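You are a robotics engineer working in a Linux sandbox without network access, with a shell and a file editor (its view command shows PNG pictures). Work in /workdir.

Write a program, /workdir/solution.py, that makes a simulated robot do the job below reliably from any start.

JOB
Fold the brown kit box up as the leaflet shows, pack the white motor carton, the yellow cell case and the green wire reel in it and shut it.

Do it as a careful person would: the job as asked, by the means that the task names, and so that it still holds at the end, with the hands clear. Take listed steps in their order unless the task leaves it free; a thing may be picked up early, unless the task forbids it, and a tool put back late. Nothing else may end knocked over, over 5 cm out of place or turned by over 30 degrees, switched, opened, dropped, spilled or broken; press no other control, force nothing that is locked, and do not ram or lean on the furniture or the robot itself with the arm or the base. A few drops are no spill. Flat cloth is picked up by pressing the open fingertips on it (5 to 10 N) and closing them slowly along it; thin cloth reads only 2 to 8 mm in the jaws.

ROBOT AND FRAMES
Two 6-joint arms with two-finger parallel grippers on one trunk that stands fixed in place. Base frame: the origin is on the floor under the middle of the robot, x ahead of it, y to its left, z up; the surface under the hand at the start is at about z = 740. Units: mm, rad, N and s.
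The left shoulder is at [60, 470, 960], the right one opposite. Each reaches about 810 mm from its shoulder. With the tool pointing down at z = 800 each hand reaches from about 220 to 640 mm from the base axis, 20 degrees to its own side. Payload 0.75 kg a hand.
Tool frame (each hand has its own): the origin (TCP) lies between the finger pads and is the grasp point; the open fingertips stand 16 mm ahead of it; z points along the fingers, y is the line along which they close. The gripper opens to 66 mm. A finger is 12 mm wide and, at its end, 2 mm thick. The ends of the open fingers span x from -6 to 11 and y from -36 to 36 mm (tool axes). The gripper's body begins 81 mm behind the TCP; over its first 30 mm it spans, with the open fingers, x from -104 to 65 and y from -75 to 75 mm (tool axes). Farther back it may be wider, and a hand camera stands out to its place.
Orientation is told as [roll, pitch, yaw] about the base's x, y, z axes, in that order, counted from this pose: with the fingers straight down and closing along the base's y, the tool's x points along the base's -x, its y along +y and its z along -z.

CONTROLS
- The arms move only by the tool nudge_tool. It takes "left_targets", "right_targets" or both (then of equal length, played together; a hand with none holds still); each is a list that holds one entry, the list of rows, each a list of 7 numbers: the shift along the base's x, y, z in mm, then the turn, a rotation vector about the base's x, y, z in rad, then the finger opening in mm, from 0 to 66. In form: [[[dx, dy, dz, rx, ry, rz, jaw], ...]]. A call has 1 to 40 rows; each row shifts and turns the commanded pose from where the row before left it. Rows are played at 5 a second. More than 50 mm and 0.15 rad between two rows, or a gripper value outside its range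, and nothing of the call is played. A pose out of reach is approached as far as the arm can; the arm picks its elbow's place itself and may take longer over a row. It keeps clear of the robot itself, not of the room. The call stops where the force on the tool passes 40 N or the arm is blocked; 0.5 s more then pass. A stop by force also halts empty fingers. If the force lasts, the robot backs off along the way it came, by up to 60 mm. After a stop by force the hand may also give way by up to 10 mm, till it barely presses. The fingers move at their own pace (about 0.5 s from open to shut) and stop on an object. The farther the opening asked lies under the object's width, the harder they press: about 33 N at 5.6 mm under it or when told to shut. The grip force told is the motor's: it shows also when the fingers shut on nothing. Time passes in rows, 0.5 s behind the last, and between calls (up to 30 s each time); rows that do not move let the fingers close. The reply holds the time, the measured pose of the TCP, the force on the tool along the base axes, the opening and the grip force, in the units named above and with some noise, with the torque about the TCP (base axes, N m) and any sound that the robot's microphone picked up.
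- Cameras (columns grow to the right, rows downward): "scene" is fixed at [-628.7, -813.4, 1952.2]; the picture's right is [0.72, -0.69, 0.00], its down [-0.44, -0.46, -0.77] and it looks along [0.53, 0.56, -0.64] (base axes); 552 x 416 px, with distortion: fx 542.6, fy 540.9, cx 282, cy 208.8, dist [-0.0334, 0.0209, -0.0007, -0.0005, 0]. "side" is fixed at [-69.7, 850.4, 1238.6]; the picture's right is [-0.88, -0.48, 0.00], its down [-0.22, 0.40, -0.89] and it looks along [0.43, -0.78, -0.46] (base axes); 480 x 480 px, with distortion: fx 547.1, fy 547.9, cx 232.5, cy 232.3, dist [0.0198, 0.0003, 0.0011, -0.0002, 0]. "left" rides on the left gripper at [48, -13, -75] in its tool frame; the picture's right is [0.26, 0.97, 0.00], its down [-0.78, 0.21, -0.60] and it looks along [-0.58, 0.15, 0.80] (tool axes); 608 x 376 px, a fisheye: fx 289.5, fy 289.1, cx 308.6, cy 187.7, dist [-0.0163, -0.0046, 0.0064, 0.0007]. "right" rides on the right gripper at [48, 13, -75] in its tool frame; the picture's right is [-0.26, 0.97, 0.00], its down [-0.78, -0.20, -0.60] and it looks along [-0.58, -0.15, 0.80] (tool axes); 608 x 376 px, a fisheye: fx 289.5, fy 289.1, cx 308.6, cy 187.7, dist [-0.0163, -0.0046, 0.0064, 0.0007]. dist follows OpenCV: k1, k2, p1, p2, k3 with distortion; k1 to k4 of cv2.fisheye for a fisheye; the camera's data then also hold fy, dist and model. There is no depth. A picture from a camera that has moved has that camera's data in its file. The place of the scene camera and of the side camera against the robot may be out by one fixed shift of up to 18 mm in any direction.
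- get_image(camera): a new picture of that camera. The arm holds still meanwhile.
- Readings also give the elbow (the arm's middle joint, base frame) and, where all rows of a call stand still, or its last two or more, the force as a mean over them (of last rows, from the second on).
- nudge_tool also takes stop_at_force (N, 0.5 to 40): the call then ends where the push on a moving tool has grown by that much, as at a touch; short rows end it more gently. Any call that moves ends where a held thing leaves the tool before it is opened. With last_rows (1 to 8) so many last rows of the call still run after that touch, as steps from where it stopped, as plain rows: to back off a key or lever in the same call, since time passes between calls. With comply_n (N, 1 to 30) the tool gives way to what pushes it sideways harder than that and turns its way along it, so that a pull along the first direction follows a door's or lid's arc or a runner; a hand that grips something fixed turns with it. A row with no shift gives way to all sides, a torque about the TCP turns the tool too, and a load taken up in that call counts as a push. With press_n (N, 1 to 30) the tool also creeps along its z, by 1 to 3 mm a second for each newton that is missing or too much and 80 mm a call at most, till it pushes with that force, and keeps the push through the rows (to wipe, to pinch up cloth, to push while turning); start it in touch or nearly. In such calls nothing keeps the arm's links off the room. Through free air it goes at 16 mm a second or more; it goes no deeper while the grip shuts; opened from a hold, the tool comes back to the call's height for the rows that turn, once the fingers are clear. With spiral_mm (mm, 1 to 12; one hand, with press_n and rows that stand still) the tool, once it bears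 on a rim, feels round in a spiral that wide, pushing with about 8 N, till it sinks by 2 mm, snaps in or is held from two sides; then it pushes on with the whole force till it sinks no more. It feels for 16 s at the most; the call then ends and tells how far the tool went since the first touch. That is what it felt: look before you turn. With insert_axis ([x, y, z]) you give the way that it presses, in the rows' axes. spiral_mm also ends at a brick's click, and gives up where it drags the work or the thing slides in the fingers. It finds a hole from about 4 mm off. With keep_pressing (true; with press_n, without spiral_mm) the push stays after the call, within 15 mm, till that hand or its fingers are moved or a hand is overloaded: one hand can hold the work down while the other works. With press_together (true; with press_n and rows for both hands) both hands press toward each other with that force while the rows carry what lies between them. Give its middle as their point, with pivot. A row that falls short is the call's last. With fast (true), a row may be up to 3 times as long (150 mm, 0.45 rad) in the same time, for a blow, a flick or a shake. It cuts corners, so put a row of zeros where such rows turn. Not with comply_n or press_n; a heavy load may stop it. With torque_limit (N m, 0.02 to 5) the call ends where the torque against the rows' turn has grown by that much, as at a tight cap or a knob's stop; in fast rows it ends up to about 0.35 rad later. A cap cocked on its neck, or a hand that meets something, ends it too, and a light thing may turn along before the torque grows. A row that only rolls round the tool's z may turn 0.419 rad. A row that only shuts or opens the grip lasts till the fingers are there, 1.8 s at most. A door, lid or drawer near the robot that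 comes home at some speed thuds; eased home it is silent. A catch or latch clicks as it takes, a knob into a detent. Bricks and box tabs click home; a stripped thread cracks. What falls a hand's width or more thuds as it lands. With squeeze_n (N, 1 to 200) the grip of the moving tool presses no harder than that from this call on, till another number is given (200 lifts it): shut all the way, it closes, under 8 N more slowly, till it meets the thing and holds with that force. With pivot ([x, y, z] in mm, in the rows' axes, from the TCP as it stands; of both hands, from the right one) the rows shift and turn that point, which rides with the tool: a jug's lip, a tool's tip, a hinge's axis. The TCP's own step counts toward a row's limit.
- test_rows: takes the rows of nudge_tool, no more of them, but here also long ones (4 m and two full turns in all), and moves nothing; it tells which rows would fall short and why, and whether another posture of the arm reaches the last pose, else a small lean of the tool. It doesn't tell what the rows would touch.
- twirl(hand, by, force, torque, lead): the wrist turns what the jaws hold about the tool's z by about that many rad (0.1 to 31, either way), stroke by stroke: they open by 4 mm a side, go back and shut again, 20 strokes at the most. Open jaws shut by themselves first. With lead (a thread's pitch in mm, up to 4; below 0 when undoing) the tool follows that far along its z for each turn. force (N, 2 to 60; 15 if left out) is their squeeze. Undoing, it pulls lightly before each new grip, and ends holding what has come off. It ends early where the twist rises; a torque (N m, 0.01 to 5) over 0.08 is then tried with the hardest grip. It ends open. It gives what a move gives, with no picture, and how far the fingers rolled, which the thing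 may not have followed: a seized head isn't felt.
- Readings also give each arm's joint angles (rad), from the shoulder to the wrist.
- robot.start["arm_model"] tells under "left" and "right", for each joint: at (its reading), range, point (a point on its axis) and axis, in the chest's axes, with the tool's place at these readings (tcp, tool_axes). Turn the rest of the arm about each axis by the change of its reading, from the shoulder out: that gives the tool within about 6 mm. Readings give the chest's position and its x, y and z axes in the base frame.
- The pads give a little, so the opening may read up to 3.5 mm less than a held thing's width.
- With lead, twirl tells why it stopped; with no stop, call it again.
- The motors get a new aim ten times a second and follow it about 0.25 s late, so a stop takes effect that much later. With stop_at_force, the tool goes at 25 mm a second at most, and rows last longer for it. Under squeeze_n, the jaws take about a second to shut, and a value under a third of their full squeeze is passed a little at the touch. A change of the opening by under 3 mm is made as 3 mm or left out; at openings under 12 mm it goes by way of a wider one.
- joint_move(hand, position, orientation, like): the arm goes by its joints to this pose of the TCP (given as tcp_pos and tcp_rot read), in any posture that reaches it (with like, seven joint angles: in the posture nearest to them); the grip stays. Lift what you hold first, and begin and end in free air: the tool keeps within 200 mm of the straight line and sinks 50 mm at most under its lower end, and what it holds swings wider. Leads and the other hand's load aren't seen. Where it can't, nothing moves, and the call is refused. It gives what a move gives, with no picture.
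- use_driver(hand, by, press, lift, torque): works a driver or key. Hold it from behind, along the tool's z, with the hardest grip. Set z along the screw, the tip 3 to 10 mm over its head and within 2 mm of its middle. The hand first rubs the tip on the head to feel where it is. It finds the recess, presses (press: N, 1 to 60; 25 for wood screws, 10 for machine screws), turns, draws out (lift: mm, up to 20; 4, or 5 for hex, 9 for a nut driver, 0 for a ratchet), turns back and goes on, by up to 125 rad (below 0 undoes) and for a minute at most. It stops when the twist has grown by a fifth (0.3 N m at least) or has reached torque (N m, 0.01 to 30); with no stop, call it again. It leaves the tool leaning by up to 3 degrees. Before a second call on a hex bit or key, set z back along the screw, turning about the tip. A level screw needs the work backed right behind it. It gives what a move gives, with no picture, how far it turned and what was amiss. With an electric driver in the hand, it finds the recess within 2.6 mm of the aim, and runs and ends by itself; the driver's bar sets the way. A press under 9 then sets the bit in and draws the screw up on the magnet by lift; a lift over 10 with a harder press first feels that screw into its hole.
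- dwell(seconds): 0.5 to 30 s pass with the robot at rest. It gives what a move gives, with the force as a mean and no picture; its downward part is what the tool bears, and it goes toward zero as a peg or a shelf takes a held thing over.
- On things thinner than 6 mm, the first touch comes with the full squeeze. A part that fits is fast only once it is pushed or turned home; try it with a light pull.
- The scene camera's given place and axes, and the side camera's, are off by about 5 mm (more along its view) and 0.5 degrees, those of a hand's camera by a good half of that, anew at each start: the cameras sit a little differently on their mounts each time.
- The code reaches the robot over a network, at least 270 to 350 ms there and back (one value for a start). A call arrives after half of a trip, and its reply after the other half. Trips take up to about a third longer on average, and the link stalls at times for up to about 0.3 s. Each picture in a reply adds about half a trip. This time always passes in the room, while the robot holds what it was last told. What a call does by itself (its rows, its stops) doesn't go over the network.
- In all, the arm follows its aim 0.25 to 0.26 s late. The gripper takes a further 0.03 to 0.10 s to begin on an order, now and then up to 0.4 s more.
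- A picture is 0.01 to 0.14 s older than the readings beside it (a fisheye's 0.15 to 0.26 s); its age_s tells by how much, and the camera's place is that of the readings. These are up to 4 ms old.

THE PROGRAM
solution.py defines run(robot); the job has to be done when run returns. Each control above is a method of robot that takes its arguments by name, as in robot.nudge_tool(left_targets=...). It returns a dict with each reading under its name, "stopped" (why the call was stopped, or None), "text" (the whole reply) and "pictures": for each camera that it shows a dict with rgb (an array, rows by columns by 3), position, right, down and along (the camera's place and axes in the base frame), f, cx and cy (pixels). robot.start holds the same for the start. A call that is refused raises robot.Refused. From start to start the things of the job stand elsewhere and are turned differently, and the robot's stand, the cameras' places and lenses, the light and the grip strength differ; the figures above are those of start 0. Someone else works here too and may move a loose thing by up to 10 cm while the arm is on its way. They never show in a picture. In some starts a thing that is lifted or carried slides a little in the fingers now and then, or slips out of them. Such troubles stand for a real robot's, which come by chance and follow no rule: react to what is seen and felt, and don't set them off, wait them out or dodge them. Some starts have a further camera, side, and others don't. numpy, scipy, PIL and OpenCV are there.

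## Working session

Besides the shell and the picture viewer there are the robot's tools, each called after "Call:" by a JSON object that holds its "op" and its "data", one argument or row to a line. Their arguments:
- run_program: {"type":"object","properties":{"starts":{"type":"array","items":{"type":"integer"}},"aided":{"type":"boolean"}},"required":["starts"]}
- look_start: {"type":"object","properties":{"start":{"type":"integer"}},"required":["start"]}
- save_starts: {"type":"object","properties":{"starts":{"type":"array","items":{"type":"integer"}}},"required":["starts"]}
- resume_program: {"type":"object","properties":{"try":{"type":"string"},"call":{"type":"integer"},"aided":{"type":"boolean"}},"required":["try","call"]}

Start 0 reads:
t: 0.0
left_tcp_pos: [338.1, 394.3, 1061.3]
left_tcp_rot: [0.003, 0.009, -0.002]
left_force: [0.6, 0.4, 0.6]
left_torque: [0.0, 0.0, 0.0]
left_finger_gap: 66.0
left_gripper_force: 0.0
left_joint angles: [0.265, -0.229, 0.0, 1.813, 0.0, 1.566, 0.264]
left_elbow: [51.0, 473.0, 1265.9]
right_tcp_pos: [286.1, 42.7, 943.9]
right_tcp_rot: [-0.014, 0.005, 0.002]
right_force: [-1.5, -2.5, -1.3]
right_torque: [0.05, -0.04, 0.01]
right_finger_gap: 66.0
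right_gripper_force: 0.1
right_joint angles: [1.155, 0.852, 0.0, 0.614, 0.0, 1.691, 1.152]
right_elbow: [167.0, -227.9, 1112.8]
chest position: [0.3, 0.1, 960.0]
chest axes: [[1.0, 0.0, 0.0], [0.0, 1.0, 0.0], [0.0, 0.0, 1.0]]
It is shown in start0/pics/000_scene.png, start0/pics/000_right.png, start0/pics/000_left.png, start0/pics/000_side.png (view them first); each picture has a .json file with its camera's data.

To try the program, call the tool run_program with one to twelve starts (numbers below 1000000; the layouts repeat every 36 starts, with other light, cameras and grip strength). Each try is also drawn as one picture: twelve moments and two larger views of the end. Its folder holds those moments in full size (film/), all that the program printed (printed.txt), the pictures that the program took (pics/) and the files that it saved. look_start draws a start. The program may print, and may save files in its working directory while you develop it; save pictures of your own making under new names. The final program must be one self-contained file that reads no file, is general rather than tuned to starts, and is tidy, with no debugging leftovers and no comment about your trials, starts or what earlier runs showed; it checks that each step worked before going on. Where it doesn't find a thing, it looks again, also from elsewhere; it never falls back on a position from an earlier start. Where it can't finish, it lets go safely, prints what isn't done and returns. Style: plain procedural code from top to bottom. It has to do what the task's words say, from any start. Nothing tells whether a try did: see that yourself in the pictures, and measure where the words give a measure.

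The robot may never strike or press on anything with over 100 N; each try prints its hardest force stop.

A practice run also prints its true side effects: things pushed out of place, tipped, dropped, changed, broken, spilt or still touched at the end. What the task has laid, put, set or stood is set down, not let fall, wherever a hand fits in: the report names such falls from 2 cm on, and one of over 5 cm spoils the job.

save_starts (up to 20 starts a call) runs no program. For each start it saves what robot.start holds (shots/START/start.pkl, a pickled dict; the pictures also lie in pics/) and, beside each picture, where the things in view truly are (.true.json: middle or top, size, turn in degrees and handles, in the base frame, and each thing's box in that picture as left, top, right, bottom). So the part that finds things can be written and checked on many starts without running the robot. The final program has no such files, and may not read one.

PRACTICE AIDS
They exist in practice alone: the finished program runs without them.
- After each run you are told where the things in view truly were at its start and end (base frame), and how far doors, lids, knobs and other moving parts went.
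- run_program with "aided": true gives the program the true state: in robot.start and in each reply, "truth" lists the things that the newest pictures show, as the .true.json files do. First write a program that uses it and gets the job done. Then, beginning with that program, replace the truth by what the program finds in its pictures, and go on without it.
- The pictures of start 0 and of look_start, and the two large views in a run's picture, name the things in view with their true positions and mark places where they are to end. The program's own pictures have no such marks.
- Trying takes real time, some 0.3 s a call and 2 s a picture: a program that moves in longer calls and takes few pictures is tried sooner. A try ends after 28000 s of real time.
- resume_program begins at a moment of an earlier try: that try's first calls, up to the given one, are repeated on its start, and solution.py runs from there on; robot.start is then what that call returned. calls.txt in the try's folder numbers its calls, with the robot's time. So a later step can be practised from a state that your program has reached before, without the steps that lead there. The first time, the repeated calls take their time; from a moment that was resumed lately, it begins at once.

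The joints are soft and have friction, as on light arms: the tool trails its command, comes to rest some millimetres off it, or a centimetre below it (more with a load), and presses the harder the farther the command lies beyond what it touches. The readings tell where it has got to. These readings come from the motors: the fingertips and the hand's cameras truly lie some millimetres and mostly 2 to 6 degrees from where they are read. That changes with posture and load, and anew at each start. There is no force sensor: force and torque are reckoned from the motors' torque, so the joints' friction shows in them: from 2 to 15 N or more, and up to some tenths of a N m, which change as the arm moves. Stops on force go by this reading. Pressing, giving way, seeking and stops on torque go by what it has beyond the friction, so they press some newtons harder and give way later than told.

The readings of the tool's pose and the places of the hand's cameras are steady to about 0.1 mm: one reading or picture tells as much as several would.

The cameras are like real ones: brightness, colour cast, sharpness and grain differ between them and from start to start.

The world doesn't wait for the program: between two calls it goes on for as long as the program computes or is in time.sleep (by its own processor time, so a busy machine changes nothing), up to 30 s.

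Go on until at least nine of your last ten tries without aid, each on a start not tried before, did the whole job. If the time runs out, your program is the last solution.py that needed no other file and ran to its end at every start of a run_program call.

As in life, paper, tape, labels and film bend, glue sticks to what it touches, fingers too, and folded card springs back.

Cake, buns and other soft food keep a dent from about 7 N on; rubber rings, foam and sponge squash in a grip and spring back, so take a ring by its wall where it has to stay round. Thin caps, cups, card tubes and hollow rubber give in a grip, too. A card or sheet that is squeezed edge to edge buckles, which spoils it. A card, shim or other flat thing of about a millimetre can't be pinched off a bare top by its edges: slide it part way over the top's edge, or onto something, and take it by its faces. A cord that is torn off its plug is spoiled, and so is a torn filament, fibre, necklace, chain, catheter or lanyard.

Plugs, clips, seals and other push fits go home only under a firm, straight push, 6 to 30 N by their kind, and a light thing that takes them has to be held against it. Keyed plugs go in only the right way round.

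```bash
cd /workdir; ls -laR . | head -50; nproc; free -g; python3 -c "import cv2, numpy, scipy; print(cv2.__version__, numpy.__version__, scipy.__version__)"
```

```text
.:
total 16
drwxr-xr-x  4 agent agent 4096 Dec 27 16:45 .
drwxr-xr-x 22 root  root  4096 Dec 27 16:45 ..
drwxr-xr-x  2 agent agent 4096 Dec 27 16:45 pics
drwxr-xr-x  3 agent agent 4096 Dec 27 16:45 start0

./pics:
total 8
drwxr-xr-x 2 agent agent 4096 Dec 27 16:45 .
drwxr-xr-x 4 agent agent 4096 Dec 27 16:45 ..

./start0:
total 12
drwxr-xr-x 3 agent agent 4096 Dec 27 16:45 .
drwxr-xr-x 4 agent agent 4096 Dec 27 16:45 ..
drwxr-xr-x 2 agent agent 4096 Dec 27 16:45 pics

./start0/pics:
total 1356
drwxr-xr-x 2 agent agent   4096 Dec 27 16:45 .
drwxr-xr-x 3 agent agent   4096 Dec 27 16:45 ..
-rw-r--r-- 1 agent agent    273 Jan  1  1970 000_left.json
-rw-r--r-- 1 agent agent 372856 Jan  1  1970 000_left.png
-rw-r--r-- 1 agent agent    272 Jan  1  1970 000_right.json
-rw-r--r-- 1 agent agent 297209 Jan  1  1970 000_right.png
-rw-r--r-- 1 agent agent    276 Jan  1  1970 000_scene.json
-rw-r--r-- 1 agent agent 362660 Jan  1  1970 000_scene.png
-rw-r--r-- 1 agent agent    275 Jan  1  1970 000_side.json
-rw-r--r-- 1 agent agent 320796 Jan  1  1970 000_side.png
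2
               total        used        free      shared  buff/cache   available
Mem:               3           0           3           0           0           3
Swap:              0           0           0
4.12.0 2.3.5 1.16.1
```

View /workdir/start0/pics/000_scene.png

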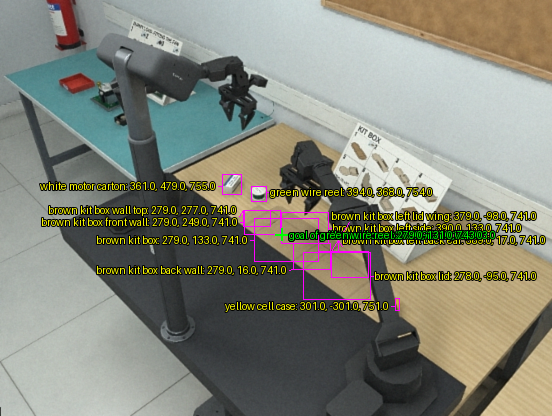

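View /workdir/start0/pics/000_right.png

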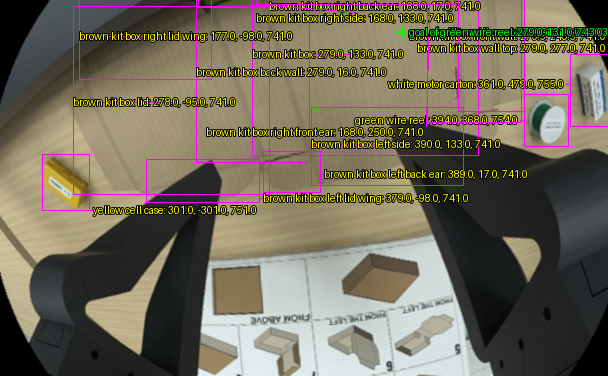

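View /workdir/start0/pics/000_left.png

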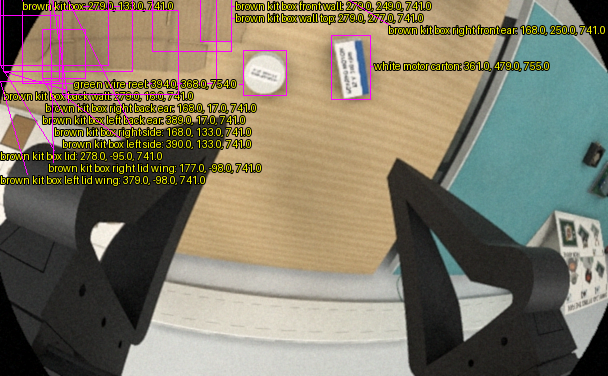

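View /workdir/start0/pics/000_side.png

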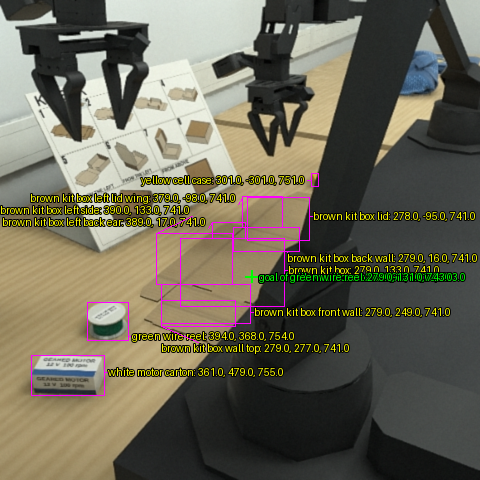

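Call:
{"op": "save_starts", "data": {
  "starts": [0,1,2,3,4,5,6,7,8,9,10,11,12,13,14,15,16,17,18,19]
}}

```text
shots/0: start.pkl, pics/000_scene.true.json, pics/000_right.true.json, pics/000_left.true.json, pics/000_side.true.json
shots/1: start.pkl, pics/000_scene.true.json, pics/000_right.true.json, pics/000_left.true.json, pics/000_side.true.json
shots/2: start.pkl, pics/000_scene.true.json, pics/000_right.true.json, pics/000_left.true.json, pics/000_side.true.json
shots/3: start.pkl, pics/000_scene.true.json, pics/000_right.true.json, pics/000_left.true.json, pics/000_side.true.json
shots/4: start.pkl, pics/000_scene.true.json, pics/000_right.true.json, pics/000_left.true.json, pics/000_side.true.json
shots/5: start.pkl, pics/000_scene.true.json, pics/000_right.true.json, pics/000_left.true.json, pics/000_side.true.json
shots/6: start.pkl, pics/000_scene.true.json, pics/000_right.true.json, pics/000_left.true.json, pics/000_side.true.json
shots/7: start.pkl, pics/000_scene.true.json, pics/000_right.true.json, pics/000_left.true.json, pics/000_side.true.json
shots/8: start.pkl, pics/000_scene.true.json, pics/000_right.true.json, pics/000_left.true.json, pics/000_side.true.json
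shots/9: start.pkl, pics/000_scene.true.json, pics/000_right.true.json, pics/000_left.true.json, pics/000_side.true.json
shots/10: start.pkl, pics/000_scene.true.json, pics/000_right.true.json, pics/000_left.true.json, pics/000_side.true.json
shots/11: start.pkl, pics/000_scene.true.json, pics/000_right.true.json, pics/000_left.true.json, pics/000_side.true.json
shots/12: start.pkl, pics/000_scene.true.json, pics/000_right.true.json, pics/000_left.true.json, pics/000_side.true.json
shots/13: start.pkl, pics/000_scene.true.json, pics/000_right.true.json, pics/000_left.true.json, pics/000_side.true.json
shots/14: start.pkl, pics/000_scene.true.json, pics/000_right.true.json, pics/000_left.true.json, pics/000_side.true.json
shots/15: start.pkl, pics/000_scene.true.json, pics/000_right.true.json, pics/000_left.true.json, pics/000_side.true.json
shots/16: start.pkl, pics/000_scene.true.json, pics/000_right.true.json, pics/000_left.true.json, pics/000_side.true.json
shots/17: start.pkl, pics/000_scene.true.json, pics/000_right.true.json, pics/000_left.true.json, pics/000_side.true.json
shots/18: start.pkl, pics/000_scene.true.json, pics/000_right.true.json, pics/000_left.true.json, pics/000_side.true.json
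shots/19: start.pkl, pics/000_scene.true.json, pics/000_right.true.json, pics/000_left.true.json, pics/000_side.true.json
```

```bash
cd /workdir; cat start0/pics/*.json; ls shots/0 shots/0/pics
```

```text
{"position": [290.1, 381.4, 1137.2], "right": [-0.2542, 0.9671, 0.0062], "down": [0.7821, 0.2018, 0.5896], "along": [0.5689, 0.1548, -0.8077], "f": 289.5, "cx": 308.6, "cy": 187.7, "fy": 289.1, "dist": [-0.0163, -0.0046, 0.0064, 0.0007], "model": "fisheye", "age_s": 0.199}{"position": [238.9, 55.7, 1018.9], "right": [0.2545, 0.967, -0.0163], "down": [0.7802, -0.1953, 0.5943], "along": [0.5714, -0.164, -0.8041], "f": 289.5, "cx": 308.6, "cy": 187.7, "fy": 289.1, "dist": [-0.0163, -0.0046, 0.0064, 0.0007], "model": "fisheye", "age_s": 0.233}{"position": [-628.7, -813.4, 1952.2], "right": [0.7233, -0.6905, 0.0], "down": [-0.4405, -0.4615, -0.7701], "along": [0.5317, 0.557, -0.638], "f": 542.6, "cx": 282.0, "cy": 208.8, "fy": 540.9, "dist": [-0.0334, 0.0209, -0.0007, -0.0005, 0], "model": "radial", "age_s": 0.098}{"position": [-69.7, 850.4, 1238.6], "right": [-0.8768, -0.4809, 0.0], "down": [-0.2204, 0.4017, -0.8889], "along": [0.4275, -0.7793, -0.4582], "f": 547.1, "cx": 232.5, "cy": 232.3, "fy": 547.9, "dist": [0.0198, 0.0003, 0.0011, -0.0002, 0], "model": "radial", "age_s": 0.095}shots/0:
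pics
start.pkl

shots/0/pics:
000_left.json
000_left.png
000_left.true.json
000_right.json
000_right.png
000_right.true.json
000_scene.json
000_scene.png
000_scene.true.json
000_side.json
000_side.png
000_side.true.json
```

```bash
cd /workdir; python3 -c "
import json
for c in ['scene','right']:
    d=json.load(open(f'shots/0/pics/000_{c}.true.json'))
    if c=='scene':
      for t in (d if isinstance(d,list) else d.items()): print(t)
    else: print([t['name'] for t in d] if isinstance(d,list) else d.keys())
import pickle
s=pickle.load(open('shots/0/start.pkl','rb'))
for k,v in s.items():
    if k=='pictures': print({c:list(p.keys()) for c,p in v.items()})
    else: print(k,v)
"
```

```text
('time_s', 0.0)
('things', [{'name': 'brown kit box', 'centre': [279.0, 133.0, 741.0], 'size': [173.0, 183.0, 3.0], 'yaw': 180.0, 'tilt': 0, 'foot_top_z': [740.0, 743.0], 'box': [254, 218, 318, 261]}, {'name': 'white motor carton', 'centre': [361.0, 479.0, 755.0], 'size': [78.0, 36.0, 30.0], 'yaw': -155.0, 'tilt': 0, 'foot_top_z': [740.0, 770.0], 'box': [222, 174, 241, 194]}, {'name': 'brown kit box inside', 'top': [279.0, 131.0, 743.0], 'size': [146.0, 146.0], 'yaw': 180.0}, {'name': 'yellow cell case', 'centre': [301.0, -301.0, 751.0], 'size': [74.0, 42.0, 22.0], 'yaw': -146.0, 'tilt': 0, 'foot_top_z': [740.0, 762.0], 'box': [395, 298, 399, 310]}, {'name': 'green wire reel', 'centre': [394.0, 368.0, 754.0], 'size': [54.0, 54.0, 28.0], 'yaw': -99.0, 'tilt': 0, 'foot_top_z': [740.0, 768.0], 'box': [251, 186, 266, 201]}, {'name': 'brown kit box back wall', 'centre': [279.0, 16.0, 741.0], 'moves': 'turns', 'axis': [-1.0, 0.0, 0.0], 'pivot': [279.0, 41.0, 741.0], 'now': -0.0, 'shut_open': [90.0, 0.0], 'box': [293, 243, 330, 269]}, {'name': 'brown kit box right back ear', 'centre': [168.0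, 17.0, 741.0], 'handles': [[172.0, -4.0, 741.0]], 'moves': 'turns', 'axis': [-1.0, 0.0, 0.0], 'pivot': [167.0, 45.0, 741.0], 'now': 0.0, 'shut_open': [90.0, 0.0]}, {'name': 'brown kit box left back ear', 'centre': [389.0, 17.0, 741.0], 'handles': [[380.0, -4.0, 741.0]], 'moves': 'turns', 'axis': [-1.0, 0.0, 0.0], 'pivot': [390.0, 44.0, 741.0], 'now': 0.0, 'shut_open': [90.0, 0.0], 'box': [318, 236, 338, 251]}, {'name': 'brown kit box right side', 'centre': [168.0, 133.0, 741.0], 'moves': 'turns', 'axis': [0.0, 1.0, 0.0], 'pivot': [192.0, 133.0, 741.0], 'now': 0.0, 'shut_open': [90.0, 0.0]}, {'name': 'brown kit box left side', 'centre': [390.0, 133.0, 741.0], 'moves': 'turns', 'axis': [0.0, -1.0, 0.0], 'pivot': [365.0, 133.0, 741.0], 'now': 0.0, 'shut_open': [90.0, 0.0], 'box': [281, 212, 328, 243]}, {'name': 'brown kit box lid', 'centre': [278.0, -95.0, 741.0], 'moves': 'turns', 'axis': [-1.0, 0.0, 0.0], 'pivot': [278.0, -8.0, 741.0], 'now': 0.0, 'shut_open': [90.0, 0.0], 'box': [303, 252, 370, 299]}, {'name': 'brown kit box right lid wing', 'centre': [177.0, -98.0, 741.0], 'handles': [[163.0, -109.0, 741.0]], 'moves': 'turns', 'axis': [0.0, 1.0, 0.0], 'pivot': [196.0, -94.0, 741.0], 'now': 0.0, 'shut_open': [90.0, 0.0]}, {'name': 'brown kit box left lid wing', 'centre': [379.0, -98.0, 741.0], 'handles': [[393.0, -109.0, 741.0]], 'moves': 'turns', 'axis': [0.0, -1.0, 0.0], 'pivot': [360.0, -95.0, 741.0], 'now': 0.0, 'shut_open': [90.0, 0.0], 'box': [331, 251, 368, 277]}, {'name': 'brown kit box front wall', 'centre': [279.0, 249.0, 741.0], 'moves': 'turns', 'axis': [1.0, 0.0, 0.0], 'pivot': [279.0, 224.0, 741.0], 'now': -0.0, 'shut_open': [90.0, 0.0], 'box': [244, 210, 280, 234]}, {'name': 'brown kit box wall top', 'centre': [279.0, 277.0, 741.0], 'moves': 'turns', 'axis':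 [1.0, 0.0, 0.0], 'pivot': [279.0, 273.0, 741.0], 'now': -0.0, 'shut_open': [90.0, 0.0], 'box': [243, 210, 270, 226]}, {'name': 'brown kit box right front ear', 'centre': [168.0, 250.0, 741.0], 'handles': [[172.0, 273.0, 741.0]], 'moves': 'turns', 'axis': [1.0, 0.0, 0.0], 'pivot': [167.0, 221.0, 741.0], 'now': -0.0, 'shut_open': [90.0, 0.0]}])
dict_keys(['time_s', 'things'])
stopped None
text t: 0.0
left_tcp_pos: [338.1, 394.3, 1061.3]
left_tcp_rot: [0.003, 0.009, -0.002]
left_force: [0.6, 0.4, 0.6]
left_torque: [0.0, 0.0, 0.0]
left_finger_gap: 66.0
left_gripper_force: 0.0
left_joint angles: [0.265, -0.229, 0.0, 1.813, 0.0, 1.566, 0.264]
left_elbow: [51.0, 473.0, 1265.9]
right_tcp_pos: [286.1, 42.7, 943.9]
right_tcp_rot: [-0.014, 0.005, 0.002]
right_force: [-1.5, -2.5, -1.3]
right_torque: [0.05, -0.04, 0.01]
right_finger_gap: 66.0
right_gripper_force: 0.1
right_joint angles: [1.155, 0.852, 0.0, 0.614, 0.0, 1.691, 1.152]
right_elbow: [167.0, -227.9, 1112.8]
chest position: [0.3, 0.1, 960.0]
chest axes: [[1.0, 0.0, 0.0], [0.0, 1.0, 0.0], [0.0, 0.0, 1.0]]
t 0.0
left_tcp_pos [338.1, 394.3, 1061.3]
left_tcp_rot [0.003, 0.009, -0.002]
left_force [0.6, 0.4, 0.6]
left_torque [0.0, 0.0, 0.0]
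left_finger_gap 66.0
left_gripper_force 0.0
left_joint angles [0.265, -0.229, 0.0, 1.813, 0.0, 1.566, 0.264]
left_elbow [51.0, 473.0, 1265.9]
right_tcp_pos [286.1, 42.7, 943.9]
right_tcp_rot [-0.014, 0.005, 0.002]
right_force [-1.5, -2.5, -1.3]
right_torque [0.05, -0.04, 0.01]
right_finger_gap 66.0
right_gripper_force 0.1
right_joint angles [1.155, 0.852, 0.0, 0.614, 0.0, 1.691, 1.152]
right_elbow [167.0, -227.9, 1112.8]
chest position [0.3, 0.1, 960.0]
chest axes [[1.0, 0.0, 0.0], [0.0, 1.0, 0.0], [0.0, 0.0, 1.0]]
{'scene': ['position', 'right', 'down', 'along', 'f', 'cx', 'cy', 'fy', 'dist', 'model', 'age_s', 'rgb'], 'right': ['position', 'right', 'down', 'along', 'f', 'cx', 'cy', 'fy', 'dist', 'model', 'age_s', 'rgb'], 'left': ['position', 'right', 'down', 'along', 'f', 'cx', 'cy', 'fy', 'dist', 'model', 'age_s', 'rgb'], 'side': ['position', 'right', 'down', 'along', 'f', 'cx', 'cy', 'fy', 'dist', 'model', 'age_s', 'rgb']}
arm_model {'left': {'at': [0.26599, -0.22794, 0.0, 1.81357, -0.0007, 1.56643, 0.26407], 'range': [[-3.05433, 3.05433], [-1.81514, 1.22173], [0.0, 0.0], [0.03491, 3.10669], [-3.05433, 3.05433], [-1.8326, 2.19911], [-3.05433, 3.05433]], 'point': [[60.0, 470.0, -48.0], [60.0, 470.0, 0.0], [60.0, 470.0, 0.0], [50.6, 472.6, 305.7], [243.5, 420.0, 302.7], [340.0, 393.7, 301.2], [339.0, 394.1, 196.5]], 'axis': [[0.0, 0.0, -1.0], [0.2629, 0.9648, 0.0], [0.0, 0.0, 0.0], [0.2629, 0.9648, 0.0], [-0.9647, 0.2629, 0.0148], [0.2629, 0.9648, 0.0007], [0.0099, -0.0034, 0.9999]], 'slides': [False, False, False, False, False, False, False], 'tcp': [338.1, 394.4, 101.5], 'tool_axes': [[-1.0, 0.0013, 0.0091], [0.0013, 1.0, 0.0034], [-0.0091, 0.0034, -1.0]]}, 'right': {'at': [1.15523, 0.85242, 0.0, 0.61505, 0.00017, 1.69035, 1.15244], 'range': [[-3.05433, 3.05433], [-1.81514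, 1.22173], [0.0, 0.0], [0.03491, 3.10669], [-3.05433, 3.05433], [-1.8326, 2.19911], [-3.05433, 3.05433]], 'point': [[60.0, -470.0, -48.1], [60.0, -470.0, 0.0], [60.0, -470.0, 0.0], [167.0, -227.5, 152.6], [247.3, -45.5, 173.3], [287.5, 45.5, 183.6], [286.8, 43.9, 78.8]], 'axis': [[0.0, 0.0, 1.0], [-0.9149, 0.4037, 0.0], [0.0, 0.0, 0.0], [-0.9149, 0.4037, 0.0], [0.4016, 0.91, 0.1032], [-0.9149, 0.4037, 0.0001], [-0.0067, -0.0148, -0.9999]], 'slides': [False, False, False, False, False, False, False], 'tcp': [286.2, 42.5, -16.1], 'tool_axes': [[-1.0, -0.002, 0.0059], [-0.002, 0.9999, -0.0148], [-0.0059, -0.0148, -0.9999]]}}
```

Call:
{"op": "save_starts", "data": {
  "starts": [20,21,22,23,24,25,26,27,28,29,30,31,32,33,34,35]
}}

```text
shots/20: start.pkl, pics/000_scene.true.json, pics/000_right.true.json, pics/000_left.true.json, pics/000_side.true.json
shots/21: start.pkl, pics/000_scene.true.json, pics/000_right.true.json, pics/000_left.true.json, pics/000_side.true.json
shots/22: start.pkl, pics/000_scene.true.json, pics/000_right.true.json, pics/000_left.true.json, pics/000_side.true.json
shots/23: start.pkl, pics/000_scene.true.json, pics/000_right.true.json, pics/000_left.true.json, pics/000_side.true.json
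shots/24: start.pkl, pics/000_scene.true.json, pics/000_right.true.json, pics/000_left.true.json, pics/000_side.true.json
shots/25: start.pkl, pics/000_scene.true.json, pics/000_right.true.json, pics/000_left.true.json, pics/000_side.true.json
shots/26: start.pkl, pics/000_scene.true.json, pics/000_right.true.json, pics/000_left.true.json, pics/000_side.true.json
shots/27: start.pkl, pics/000_scene.true.json, pics/000_right.true.json, pics/000_left.true.json, pics/000_side.true.json
shots/28: start.pkl, pics/000_scene.true.json, pics/000_right.true.json, pics/000_left.true.json, pics/000_side.true.json
shots/29: start.pkl, pics/000_scene.true.json, pics/000_right.true.json, pics/000_left.true.json, pics/000_side.true.json
shots/30: start.pkl, pics/000_scene.true.json, pics/000_right.true.json, pics/000_left.true.json, pics/000_side.true.json
shots/31: start.pkl, pics/000_scene.true.json, pics/000_right.true.json, pics/000_left.true.json, pics/000_side.true.json
shots/32: start.pkl, pics/000_scene.true.json, pics/000_right.true.json, pics/000_left.true.json, pics/000_side.true.json
shots/33: start.pkl, pics/000_scene.true.json, pics/000_right.true.json, pics/000_left.true.json, pics/000_side.true.json
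shots/34: start.pkl, pics/000_scene.true.json, pics/000_right.true.json, pics/000_left.true.json, pics/000_side.true.json
shots/35: start.pkl, pics/000_scene.true.json, pics/000_right.true.json, pics/000_left.true.json, pics/000_side.true.json
```

```bash
cd /workdir; cat > summ.py <<'E'
import json,pickle,glob
import numpy as np
for s in range(36):
    T={}
    for f in glob.glob(f'shots/{s}/pics/*.true.json'):
        for t in json.load(open(f))['things']: T[t['name']]=t
    st=pickle.load(open(f'shots/{s}/start.pkl','rb'))
    def f(n):
        t=T.get(n)
        return '%s %s y%s'%([int(x) for x in t['centre']],[int(x) for x in t['size']],t['yaw']) if t else None
    print(s,f('brown kit box'),'|',f('white motor carton'),'|',f('yellow cell case'),'|',f('green wire reel'),list(st['pictures']), np.round(st['pictures']['scene']['position']), st['left_tcp_pos'],st['right_tcp_pos'], st['arm_model']['left']['point'][1], st['chest position'], len(T))
E
python3 summ.py
```

```text
0 [279, 133, 741] [173, 183, 3] y180.0 | [361, 479, 755] [78, 36, 30] y-155.0 | [301, -301, 751] [74, 42, 22] y-146.0 | [394, 368, 754] [54, 54, 28] y-99.0 ['scene', 'right', 'left', 'side'] [-629. -813. 1952.] [338.1, 394.3, 1061.3] [286.1, 42.7, 943.9] [60.0, 470.0, 0.0] [0.3, 0.1, 960.0] 16
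1 [446, 82, 741] [173, 183, 3] y168.0 | [637, 466, 755] [78, 36, 30] y142.0 | [535, -374, 751] [74, 42, 22] y-113.0 | [513, 460, 754] [54, 54, 28] y64.0 ['scene', 'right', 'left', 'side'] [ -73. -709. 1825.] [435.6, 312.6, 996.7] [350.0, -54.6, 1025.7] [60.0, 470.0, 0.0] [-0.1, 0.1, 960.0] 16
2 [444, 108, 741] [173, 183, 3] y154.0 | [338, 338, 755] [78, 36, 30] y-93.0 | [401, -481, 751] [74, 42, 22] y-117.0 | [618, 366, 754] [54, 54, 28] y153.0 ['scene', 'right', 'left', 'side'] [-298. 1241. 1795.] [360.0, 213.5, 992.3] [284.2, -58.1, 1062.1] [60.0, 470.0, 0.0] [0.0, -0.2, 960.0] 16
3 [480, 70, 741] [173, 183, 3] y148.0 | [461, 416, 755] [78, 36, 30] y-14.0 | [417, -436, 751] [74, 42, 22] y-123.0 | [447, 294, 754] [54, 54, 28] y146.0 ['scene', 'right', 'left', 'side'] [ 278.  767. 1501.] [342.1, 241.3, 1055.1] [287.2, -36.1, 1047.8] [60.0, 470.0, 0.0] [0.2, 0.2, 960.0] 16
4 [450, 220, 741] [173, 183, 3] y176.0 | [589, 501, 755] [78, 36, 30] y64.0 | [436, -302, 751] [74, 42, 22] y157.0 | [413, 469, 754] [54, 54, 28] y18.0 ['scene', 'right', 'left', 'side'] [ 252. -554. 1512.] [368.4, 349.9, 1051.2] [353.5, 5.3, 970.3] [60.0, 470.0, 0.0] [0.0, -0.2, 959.9] 16
5 [467, 64, 741] [173, 183, 3] y0.0 | [645, 442, 755] [78, 36, 30] y177.0 | [516, -276, 751] [74, 42, 22] y-17.0 | [476, 453, 754] [54, 54, 28] y57.0 ['scene', 'right', 'left', 'side'] [ 469. -630. 1388.] [441.5, 376.0, 1059.2] [351.5, -41.2, 1018.1] [60.0, 470.0, 0.0] [-0.0, -0.0, 959.9] 16
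6 [385, 111, 741] [173, 183, 3] y150.0 | [320, 371, 755] [78, 36, 30] y-158.0 | [301, -320, 751] [74, 42, 22] y-92.0 | [443, 453, 754] [54, 54, 28] y-102.0 ['scene', 'right', 'left', 'side'] [ 354. -668. 1407.] [412.2, 399.9, 1077.6] [350.6, -47.3, 981.9] [60.0, 470.0, 0.0] [0.1, 0.2, 960.0] 16
7 [472, 63, 741] [173, 183, 3] y149.0 | [691, 274, 755] [78, 36, 30] y-141.0 | [391, -355, 751] [74, 42, 22] y157.0 | [371, 304, 754] [54, 54, 28] y-40.0 ['scene', 'right', 'left', 'side'] [ 165. -614. 1535.] [423.4, 205.8, 972.7] [347.3, -68.8, 1004.2] [60.0, 470.0, 0.0] [-0.2, 0.0, 960.1] 16
8 [441, 72, 741] [173, 183, 3] y174.0 | [570, 294, 755] [78, 36, 30] y59.0 | [561, -455, 751] [74, 42, 22] y-21.0 | [534, 426, 754] [54, 54, 28] y-53.0 ['scene', 'right', 'left', 'side'] [ 370. -656. 1604.] [364.1, 206.4, 1045.7] [334.9, -114.1, 1017.2] [60.0, 470.0, 0.0] [-0.0, -0.0, 960.1] 16
9 [359, 115, 741] [173, 183, 3] y-153.0 | [347, 408, 755] [78, 36, 30] y122.0 | [433, -281, 751] [74, 42, 22] y0.0 | [508, 380, 754] [54, 54, 28] y45.0 ['scene', 'right', 'left', 'side'] [ 269. -568. 1474.] [404.4, 378.3, 1024.0] [289.5, 0.8, 1036.0] [60.0, 470.0, 0.0] [0.1, 0.0, 960.0] 16
10 [461, 8, 741] [173, 183, 3] y154.0 | [537, 289, 755] [78, 36, 30] y47.0 | [412, -428, 751] [74, 42, 22] y173.0 | [292, 293, 754] [54, 54, 28] y-179.0 ['scene', 'right', 'left', 'side'] [ 125. -730. 1506.] [319.0, 154.7, 1069.9] [279.7, -75.8, 1068.5] [60.0, 470.0, 0.0] [-0.0, 0.1, 960.0] 16
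11 [456, 160, 741] [173, 183, 3] y179.0 | [634, 448, 755] [78, 36, 30] y-137.0 | [437, -360, 751] [74, 42, 22] y-99.0 | [503, 499, 754] [54, 54, 28] y-91.0 ['scene', 'right', 'left', 'side'] [ 459. -667. 1510.] [438.3, 387.2, 1070.2] [350.4, -50.4, 1028.9] [60.0, 470.0, 0.0] [-0.1, -0.1, 960.0] 16
12 [484, 14, 741] [173, 183, 3] y177.0 | [549, 335, 755] [78, 36, 30] y42.0 | [427, -408, 751] [74, 42, 22] y103.0 | [350, 328, 754] [54, 54, 28] y-59.0 ['scene', 'right', 'left', 'side'] [  210. -1046.  1636.] [387.0, 219.3, 973.5] [335.2, -114.4, 1020.9] [60.0, 470.0, 0.0] [0.0, 0.1, 960.1] 16
13 [424, -4, 741] [173, 183, 3] y172.0 | [397, 407, 755] [78, 36, 30] y-170.0 | [402, -403, 751] [74, 42, 22] y171.0 | [285, 298, 754] [54, 54, 28] y-109.0 ['scene', 'right', 'left', 'side'] [ 188.  719. 1456.] [322.6, 146.6, 1048.7] [347.4, -68.6, 1004.5] [60.0, 470.0, 0.0] [-0.2, -0.1, 960.0] 16
14 [398, -18, 741] [173, 183, 3] y173.0 | [512, 276, 755] [78, 36, 30] y-154.0 | [334, -409, 751] [74, 42, 22] y-22.0 | [361, 366, 754] [54, 54, 28] y20.0 ['scene', 'right', 'left', 'side'] [ 509. -900. 1808.] [324.4, 143.4, 1031.9] [330.4, -127.1, 1029.8] [60.0, 470.0, 0.0] [0.2, 0.1, 960.1] 16
15 [447, 88, 741] [173, 183, 3] y151.0 | [394, 409, 755] [78, 36, 30] y170.0 | [354, -367, 751] [74, 42, 22] y-137.0 | [368, 298, 754] [54, 54, 28] y-73.0 ['scene', 'right', 'left', 'side'] [ -74.  337. 1673.] [384.6, 340.0, 1018.7] [351.8, -37.1, 998.7] [60.0, 470.0, 0.0] [-0.0, 0.1, 960.0] 16
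16 [477, 26, 741] [173, 183, 3] y-178.0 | [307, 267, 755] [78, 36, 30] y98.0 | [329, -467, 751] [74, 42, 22] y97.0 | [425, 259, 754] [54, 54, 28] y21.0 ['scene', 'right', 'left', 'side'] [ 649.  398. 1599.] [328.5, 132.4, 1057.2] [327.1, -135.4, 1017.8] [60.0, 470.0, 0.0] [-0.1, 0.2, 960.0] 16
17 [399, 87, 741] [173, 183, 3] y161.0 | [550, 373, 755] [78, 36, 30] y-135.0 | [480, -291, 751] [74, 42, 22] y-75.0 | [351, 408, 754] [54, 54, 28] y50.0 ['scene', 'right', 'left', 'side'] [ 740.  638. 1459.] [431.7, 344.4, 1009.9] [349.8, -53.1, 988.6] [60.0, 470.0, 0.0] [-0.0, -0.2, 960.0] 16
18 [417, 59, 741] [173, 183, 3] y147.0 | [590, 256, 755] [78, 36, 30] y127.0 | [433, -475, 751] [74, 42, 22] y100.0 | [323, 306, 754] [54, 54, 28] y72.0 ['scene', 'right', 'left', 'side'] [  296. -1148.  1603.] [316.1, 159.3, 1035.1] [333.3, -119.0, 1008.2] [60.0, 470.0, 0.0] [-0.1, 0.0, 960.1] 16
19 [347, 132, 741] [173, 183, 3] y-177.0 | [327, 372, 755] [78, 36, 30] y163.0 | [319, -289, 751] [74, 42, 22] y30.0 | [347, 499, 754] [54, 54, 28] y62.0 ['scene', 'right', 'left', 'side'] [-119.  800. 1825.] [362.9, 449.1, 997.2] [289.8, 2.7, 1007.3] [60.0, 470.0, 0.0] [0.1, 0.0, 960.0] 16
20 [470, 195, 741] [173, 183, 3] y156.0 | [656, 337, 755] [78, 36, 30] y106.0 | [459, -307, 751] [74, 42, 22] y-147.0 | [365, 370, 754] [54, 54, 28] y-65.0 ['scene', 'right', 'left', 'side'] [ 402. -518. 1588.] [360.7, 387.3, 995.0] [288.8, 0.4, 945.0] [60.0, 470.0, 0.0] [-0.2, 0.1, 960.0] 16
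21 [381, 94, 741] [173, 183, 3] y-173.0 | [355, 332, 755] [78, 36, 30] y76.0 | [362, -436, 751] [74, 42, 22] y-22.0 | [327, 449, 754] [54, 54, 28] y-23.0 ['scene', 'right', 'left', 'side'] [ -490. -1236.  1745.] [346.9, 291.7, 1032.6] [285.7, -49.0, 1045.8] [60.0, 470.0, 0.0] [-0.1, 0.1, 960.0] 16
22 [459, 155, 741] [173, 183, 3] y-173.0 | [367, 404, 755] [78, 36, 30] y84.0 | [476, -411, 751] [74, 42, 22] y143.0 | [454, 404, 754] [54, 54, 28] y111.0 ['scene', 'right', 'left', 'side'] [-134. -513. 1959.] [436.1, 336.0, 1046.9] [350.3, -47.4, 966.1] [60.0, 470.0, 0.0] [0.1, -0.1, 960.0] 16
23 [421, 124, 741] [173, 183, 3] y159.0 | [525, 350, 755] [78, 36, 30] y141.0 | [407, -469, 751] [74, 42, 22] y-96.0 | [289, 405, 754] [54, 54, 28] y58.0 ['scene', 'right', 'left', 'side'] [ 146. 1808. 2276.] [397.1, 348.2, 1050.0] [289.3, -17.5, 1011.4] [60.0, 470.0, 0.0] [-0.1, 0.0, 959.9] 16
24 [381, 131, 741] [173, 183, 3] y-165.0 | [327, 343, 755] [78, 36, 30] y-169.0 | [473, -378, 751] [74, 42, 22] y140.0 | [436, 473, 754] [54, 54, 28] y-85.0 ['scene', 'right', 'left', 'side'] [ -477. -1147.  1762.] [415.6, 341.4, 1047.9] [352.4, -28.0, 969.1] [60.0, 470.0, 0.0] [-0.0, 0.1, 960.0] 16
25 [409, 84, 741] [173, 183, 3] y158.0 | [381, 368, 755] [78, 36, 30] y160.0 | [359, -373, 751] [74, 42, 22] y38.0 | [600, 307, 754] [54, 54, 28] y99.0 ['scene', 'right', 'left', 'side'] [ 172. 1079. 1593.] [399.8, 265.0, 1030.3] [352.0, -34.7, 1002.3] [60.0, 470.0, 0.0] [0.2, 0.0, 960.1] 16
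26 [414, 55, 741] [173, 183, 3] y166.0 | [483, 337, 755] [78, 36, 30] y172.0 | [324, -419, 751] [74, 42, 22] y-168.0 | [366, 291, 754] [54, 54, 28] y-172.0 ['scene', 'right', 'left', 'side'] [ 713.  561. 1444.] [354.1, 223.2, 993.6] [280.9, -70.4, 1065.1] [60.0, 470.0, 0.0] [0.1, -0.1, 960.3] 16
27 [463, 95, 741] [173, 183, 3] y161.0 | [363, 372, 755] [78, 36, 30] y-31.0 | [537, -413, 751] [74, 42, 22] y-107.0 | [522, 422, 754] [54, 54, 28] y-39.0 ['scene', 'right', 'left', 'side'] [ 594. -762. 1427.] [352.3, 310.1, 1024.8] [286.4, -47.2, 1048.8] [60.0, 470.0, 0.0] [-0.0, 0.1, 960.2] 16
28 [487, 108, 741] [173, 183, 3] y-174.0 | [480, 397, 755] [78, 36, 30] y179.0 | [549, -291, 751] [74, 42, 22] y93.0 | [377, 510, 754] [54, 54, 28] y-12.0 ['scene', 'right', 'left', 'side'] [ 170. -537. 1539.] [443.0, 344.0, 1047.8] [353.5, -16.1, 985.7] [60.0, 470.0, 0.0] [0.0, 0.0, 959.9] 16
29 [417, 89, 741] [173, 183, 3] y173.0 | [519, 348, 755] [78, 36, 30] y30.0 | [530, -331, 751] [74, 42, 22] y33.0 | [314, 385, 754] [54, 54, 28] y-99.0 ['scene', 'right', 'left', 'side'] [ 795.  417. 1650.] [390.0, 280.7, 1036.3] [350.6, -48.3, 984.4] [60.0, 470.0, 0.0] [0.1, -0.1, 960.1] 16
30 [390, 44, 741] [173, 183, 3] y36.0 | [285, 465, 755] [78, 36, 30] y108.0 | [504, -372, 751] [74, 42, 22] y-100.0 | [511, 374, 754] [54, 54, 28] y61.0 ['scene', 'right', 'left', 'side'] [ 710. -691. 1388.] [441.1, 334.2, 1027.3] [349.9, -53.3, 1025.5] [60.0, 470.0, 0.0] [0.1, -0.0, 959.9] 16
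31 [478, 182, 741] [173, 183, 3] y170.0 | [304, 385, 755] [78, 36, 30] y124.0 | [337, -300, 751] [74, 42, 22] y-7.0 | [394, 448, 754] [54, 54, 28] y-178.0 ['scene', 'right', 'left', 'side'] [  49.  787. 1332.] [385.7, 365.5, 1072.0] [288.2, 26.1, 944.6] [60.0, 470.0, 0.0] [-0.1, -0.1, 959.9] 16
32 [326, 74, 741] [173, 183, 3] y-168.0 | [499, 311, 755] [78, 36, 30] y-75.0 | [384, -451, 751] [74, 42, 22] y110.0 | [309, 411, 754] [54, 54, 28] y113.0 ['scene', 'right', 'left', 'side'] [  -4.  783. 1872.] [351.7, 307.4, 984.8] [280.1, -75.6, 1060.7] [60.0, 470.0, 0.0] [-0.1, 0.1, 959.9] 16
33 [442, 103, 741] [173, 183, 3] y144.0 | [517, 388, 755] [78, 36, 30] y-101.0 | [461, -284, 751] [74, 42, 22] y27.0 | [378, 453, 754] [54, 54, 28] y160.0 ['scene', 'right', 'left', 'side'] [ 200. -752. 1789.] [330.3, 299.0, 1072.4] [353.9, -7.3, 983.2] [60.0, 470.0, 0.0] [0.1, 0.0, 960.0] 16
34 [378, 143, 741] [173, 183, 3] y150.0 | [511, 390, 755] [78, 36, 30] y-3.0 | [418, -418, 751] [74, 42, 22] y-4.0 | [368, 364, 754] [54, 54, 28] y170.0 ['scene', 'right', 'left', 'side'] [ 133.  443. 1638.] [404.5, 395.3, 1018.4] [350.3, -53.1, 989.3] [60.0, 470.0, 0.0] [0.1, -0.1, 959.9] 16
35 [448, -92, 741] [173, 183, 3] y25.0 | [588, 508, 755] [78, 36, 30] y-163.0 | [533, -349, 751] [74, 42, 22] y58.0 | [360, 354, 754] [54, 54, 28] y59.0 ['scene', 'right', 'left', 'side'] [-101.  515. 1583.] [325.8, 140.1, 1030.8] [343.3, -85.5, 971.9] [60.0, 470.0, 0.0] [-0.1, 0.1, 960.0] 16
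```

```bash
cd /workdir; python3 -c "
import cv2,numpy as np
ims=[cv2.imread(f'shots/{s}/pics/000_scene.png') for s in range(12)]
ims=[cv2.resize(i,(552,416)) for i in ims]
cv2.imwrite('m.png',np.vstack([np.hstack(ims[i*3:i*3+3]) for i in range(4)]))
ims=[cv2.imread(f'shots/{s}/pics/000_right.png') for s in range(12)]
ims=[cv2.resize(i,(608,376)) for i in ims]
cv2.imwrite('m2.png',np.vstack([np.hstack(ims[i*3:i*3+3]) for i in range(4)]))
"
```

```text
(no output)
```

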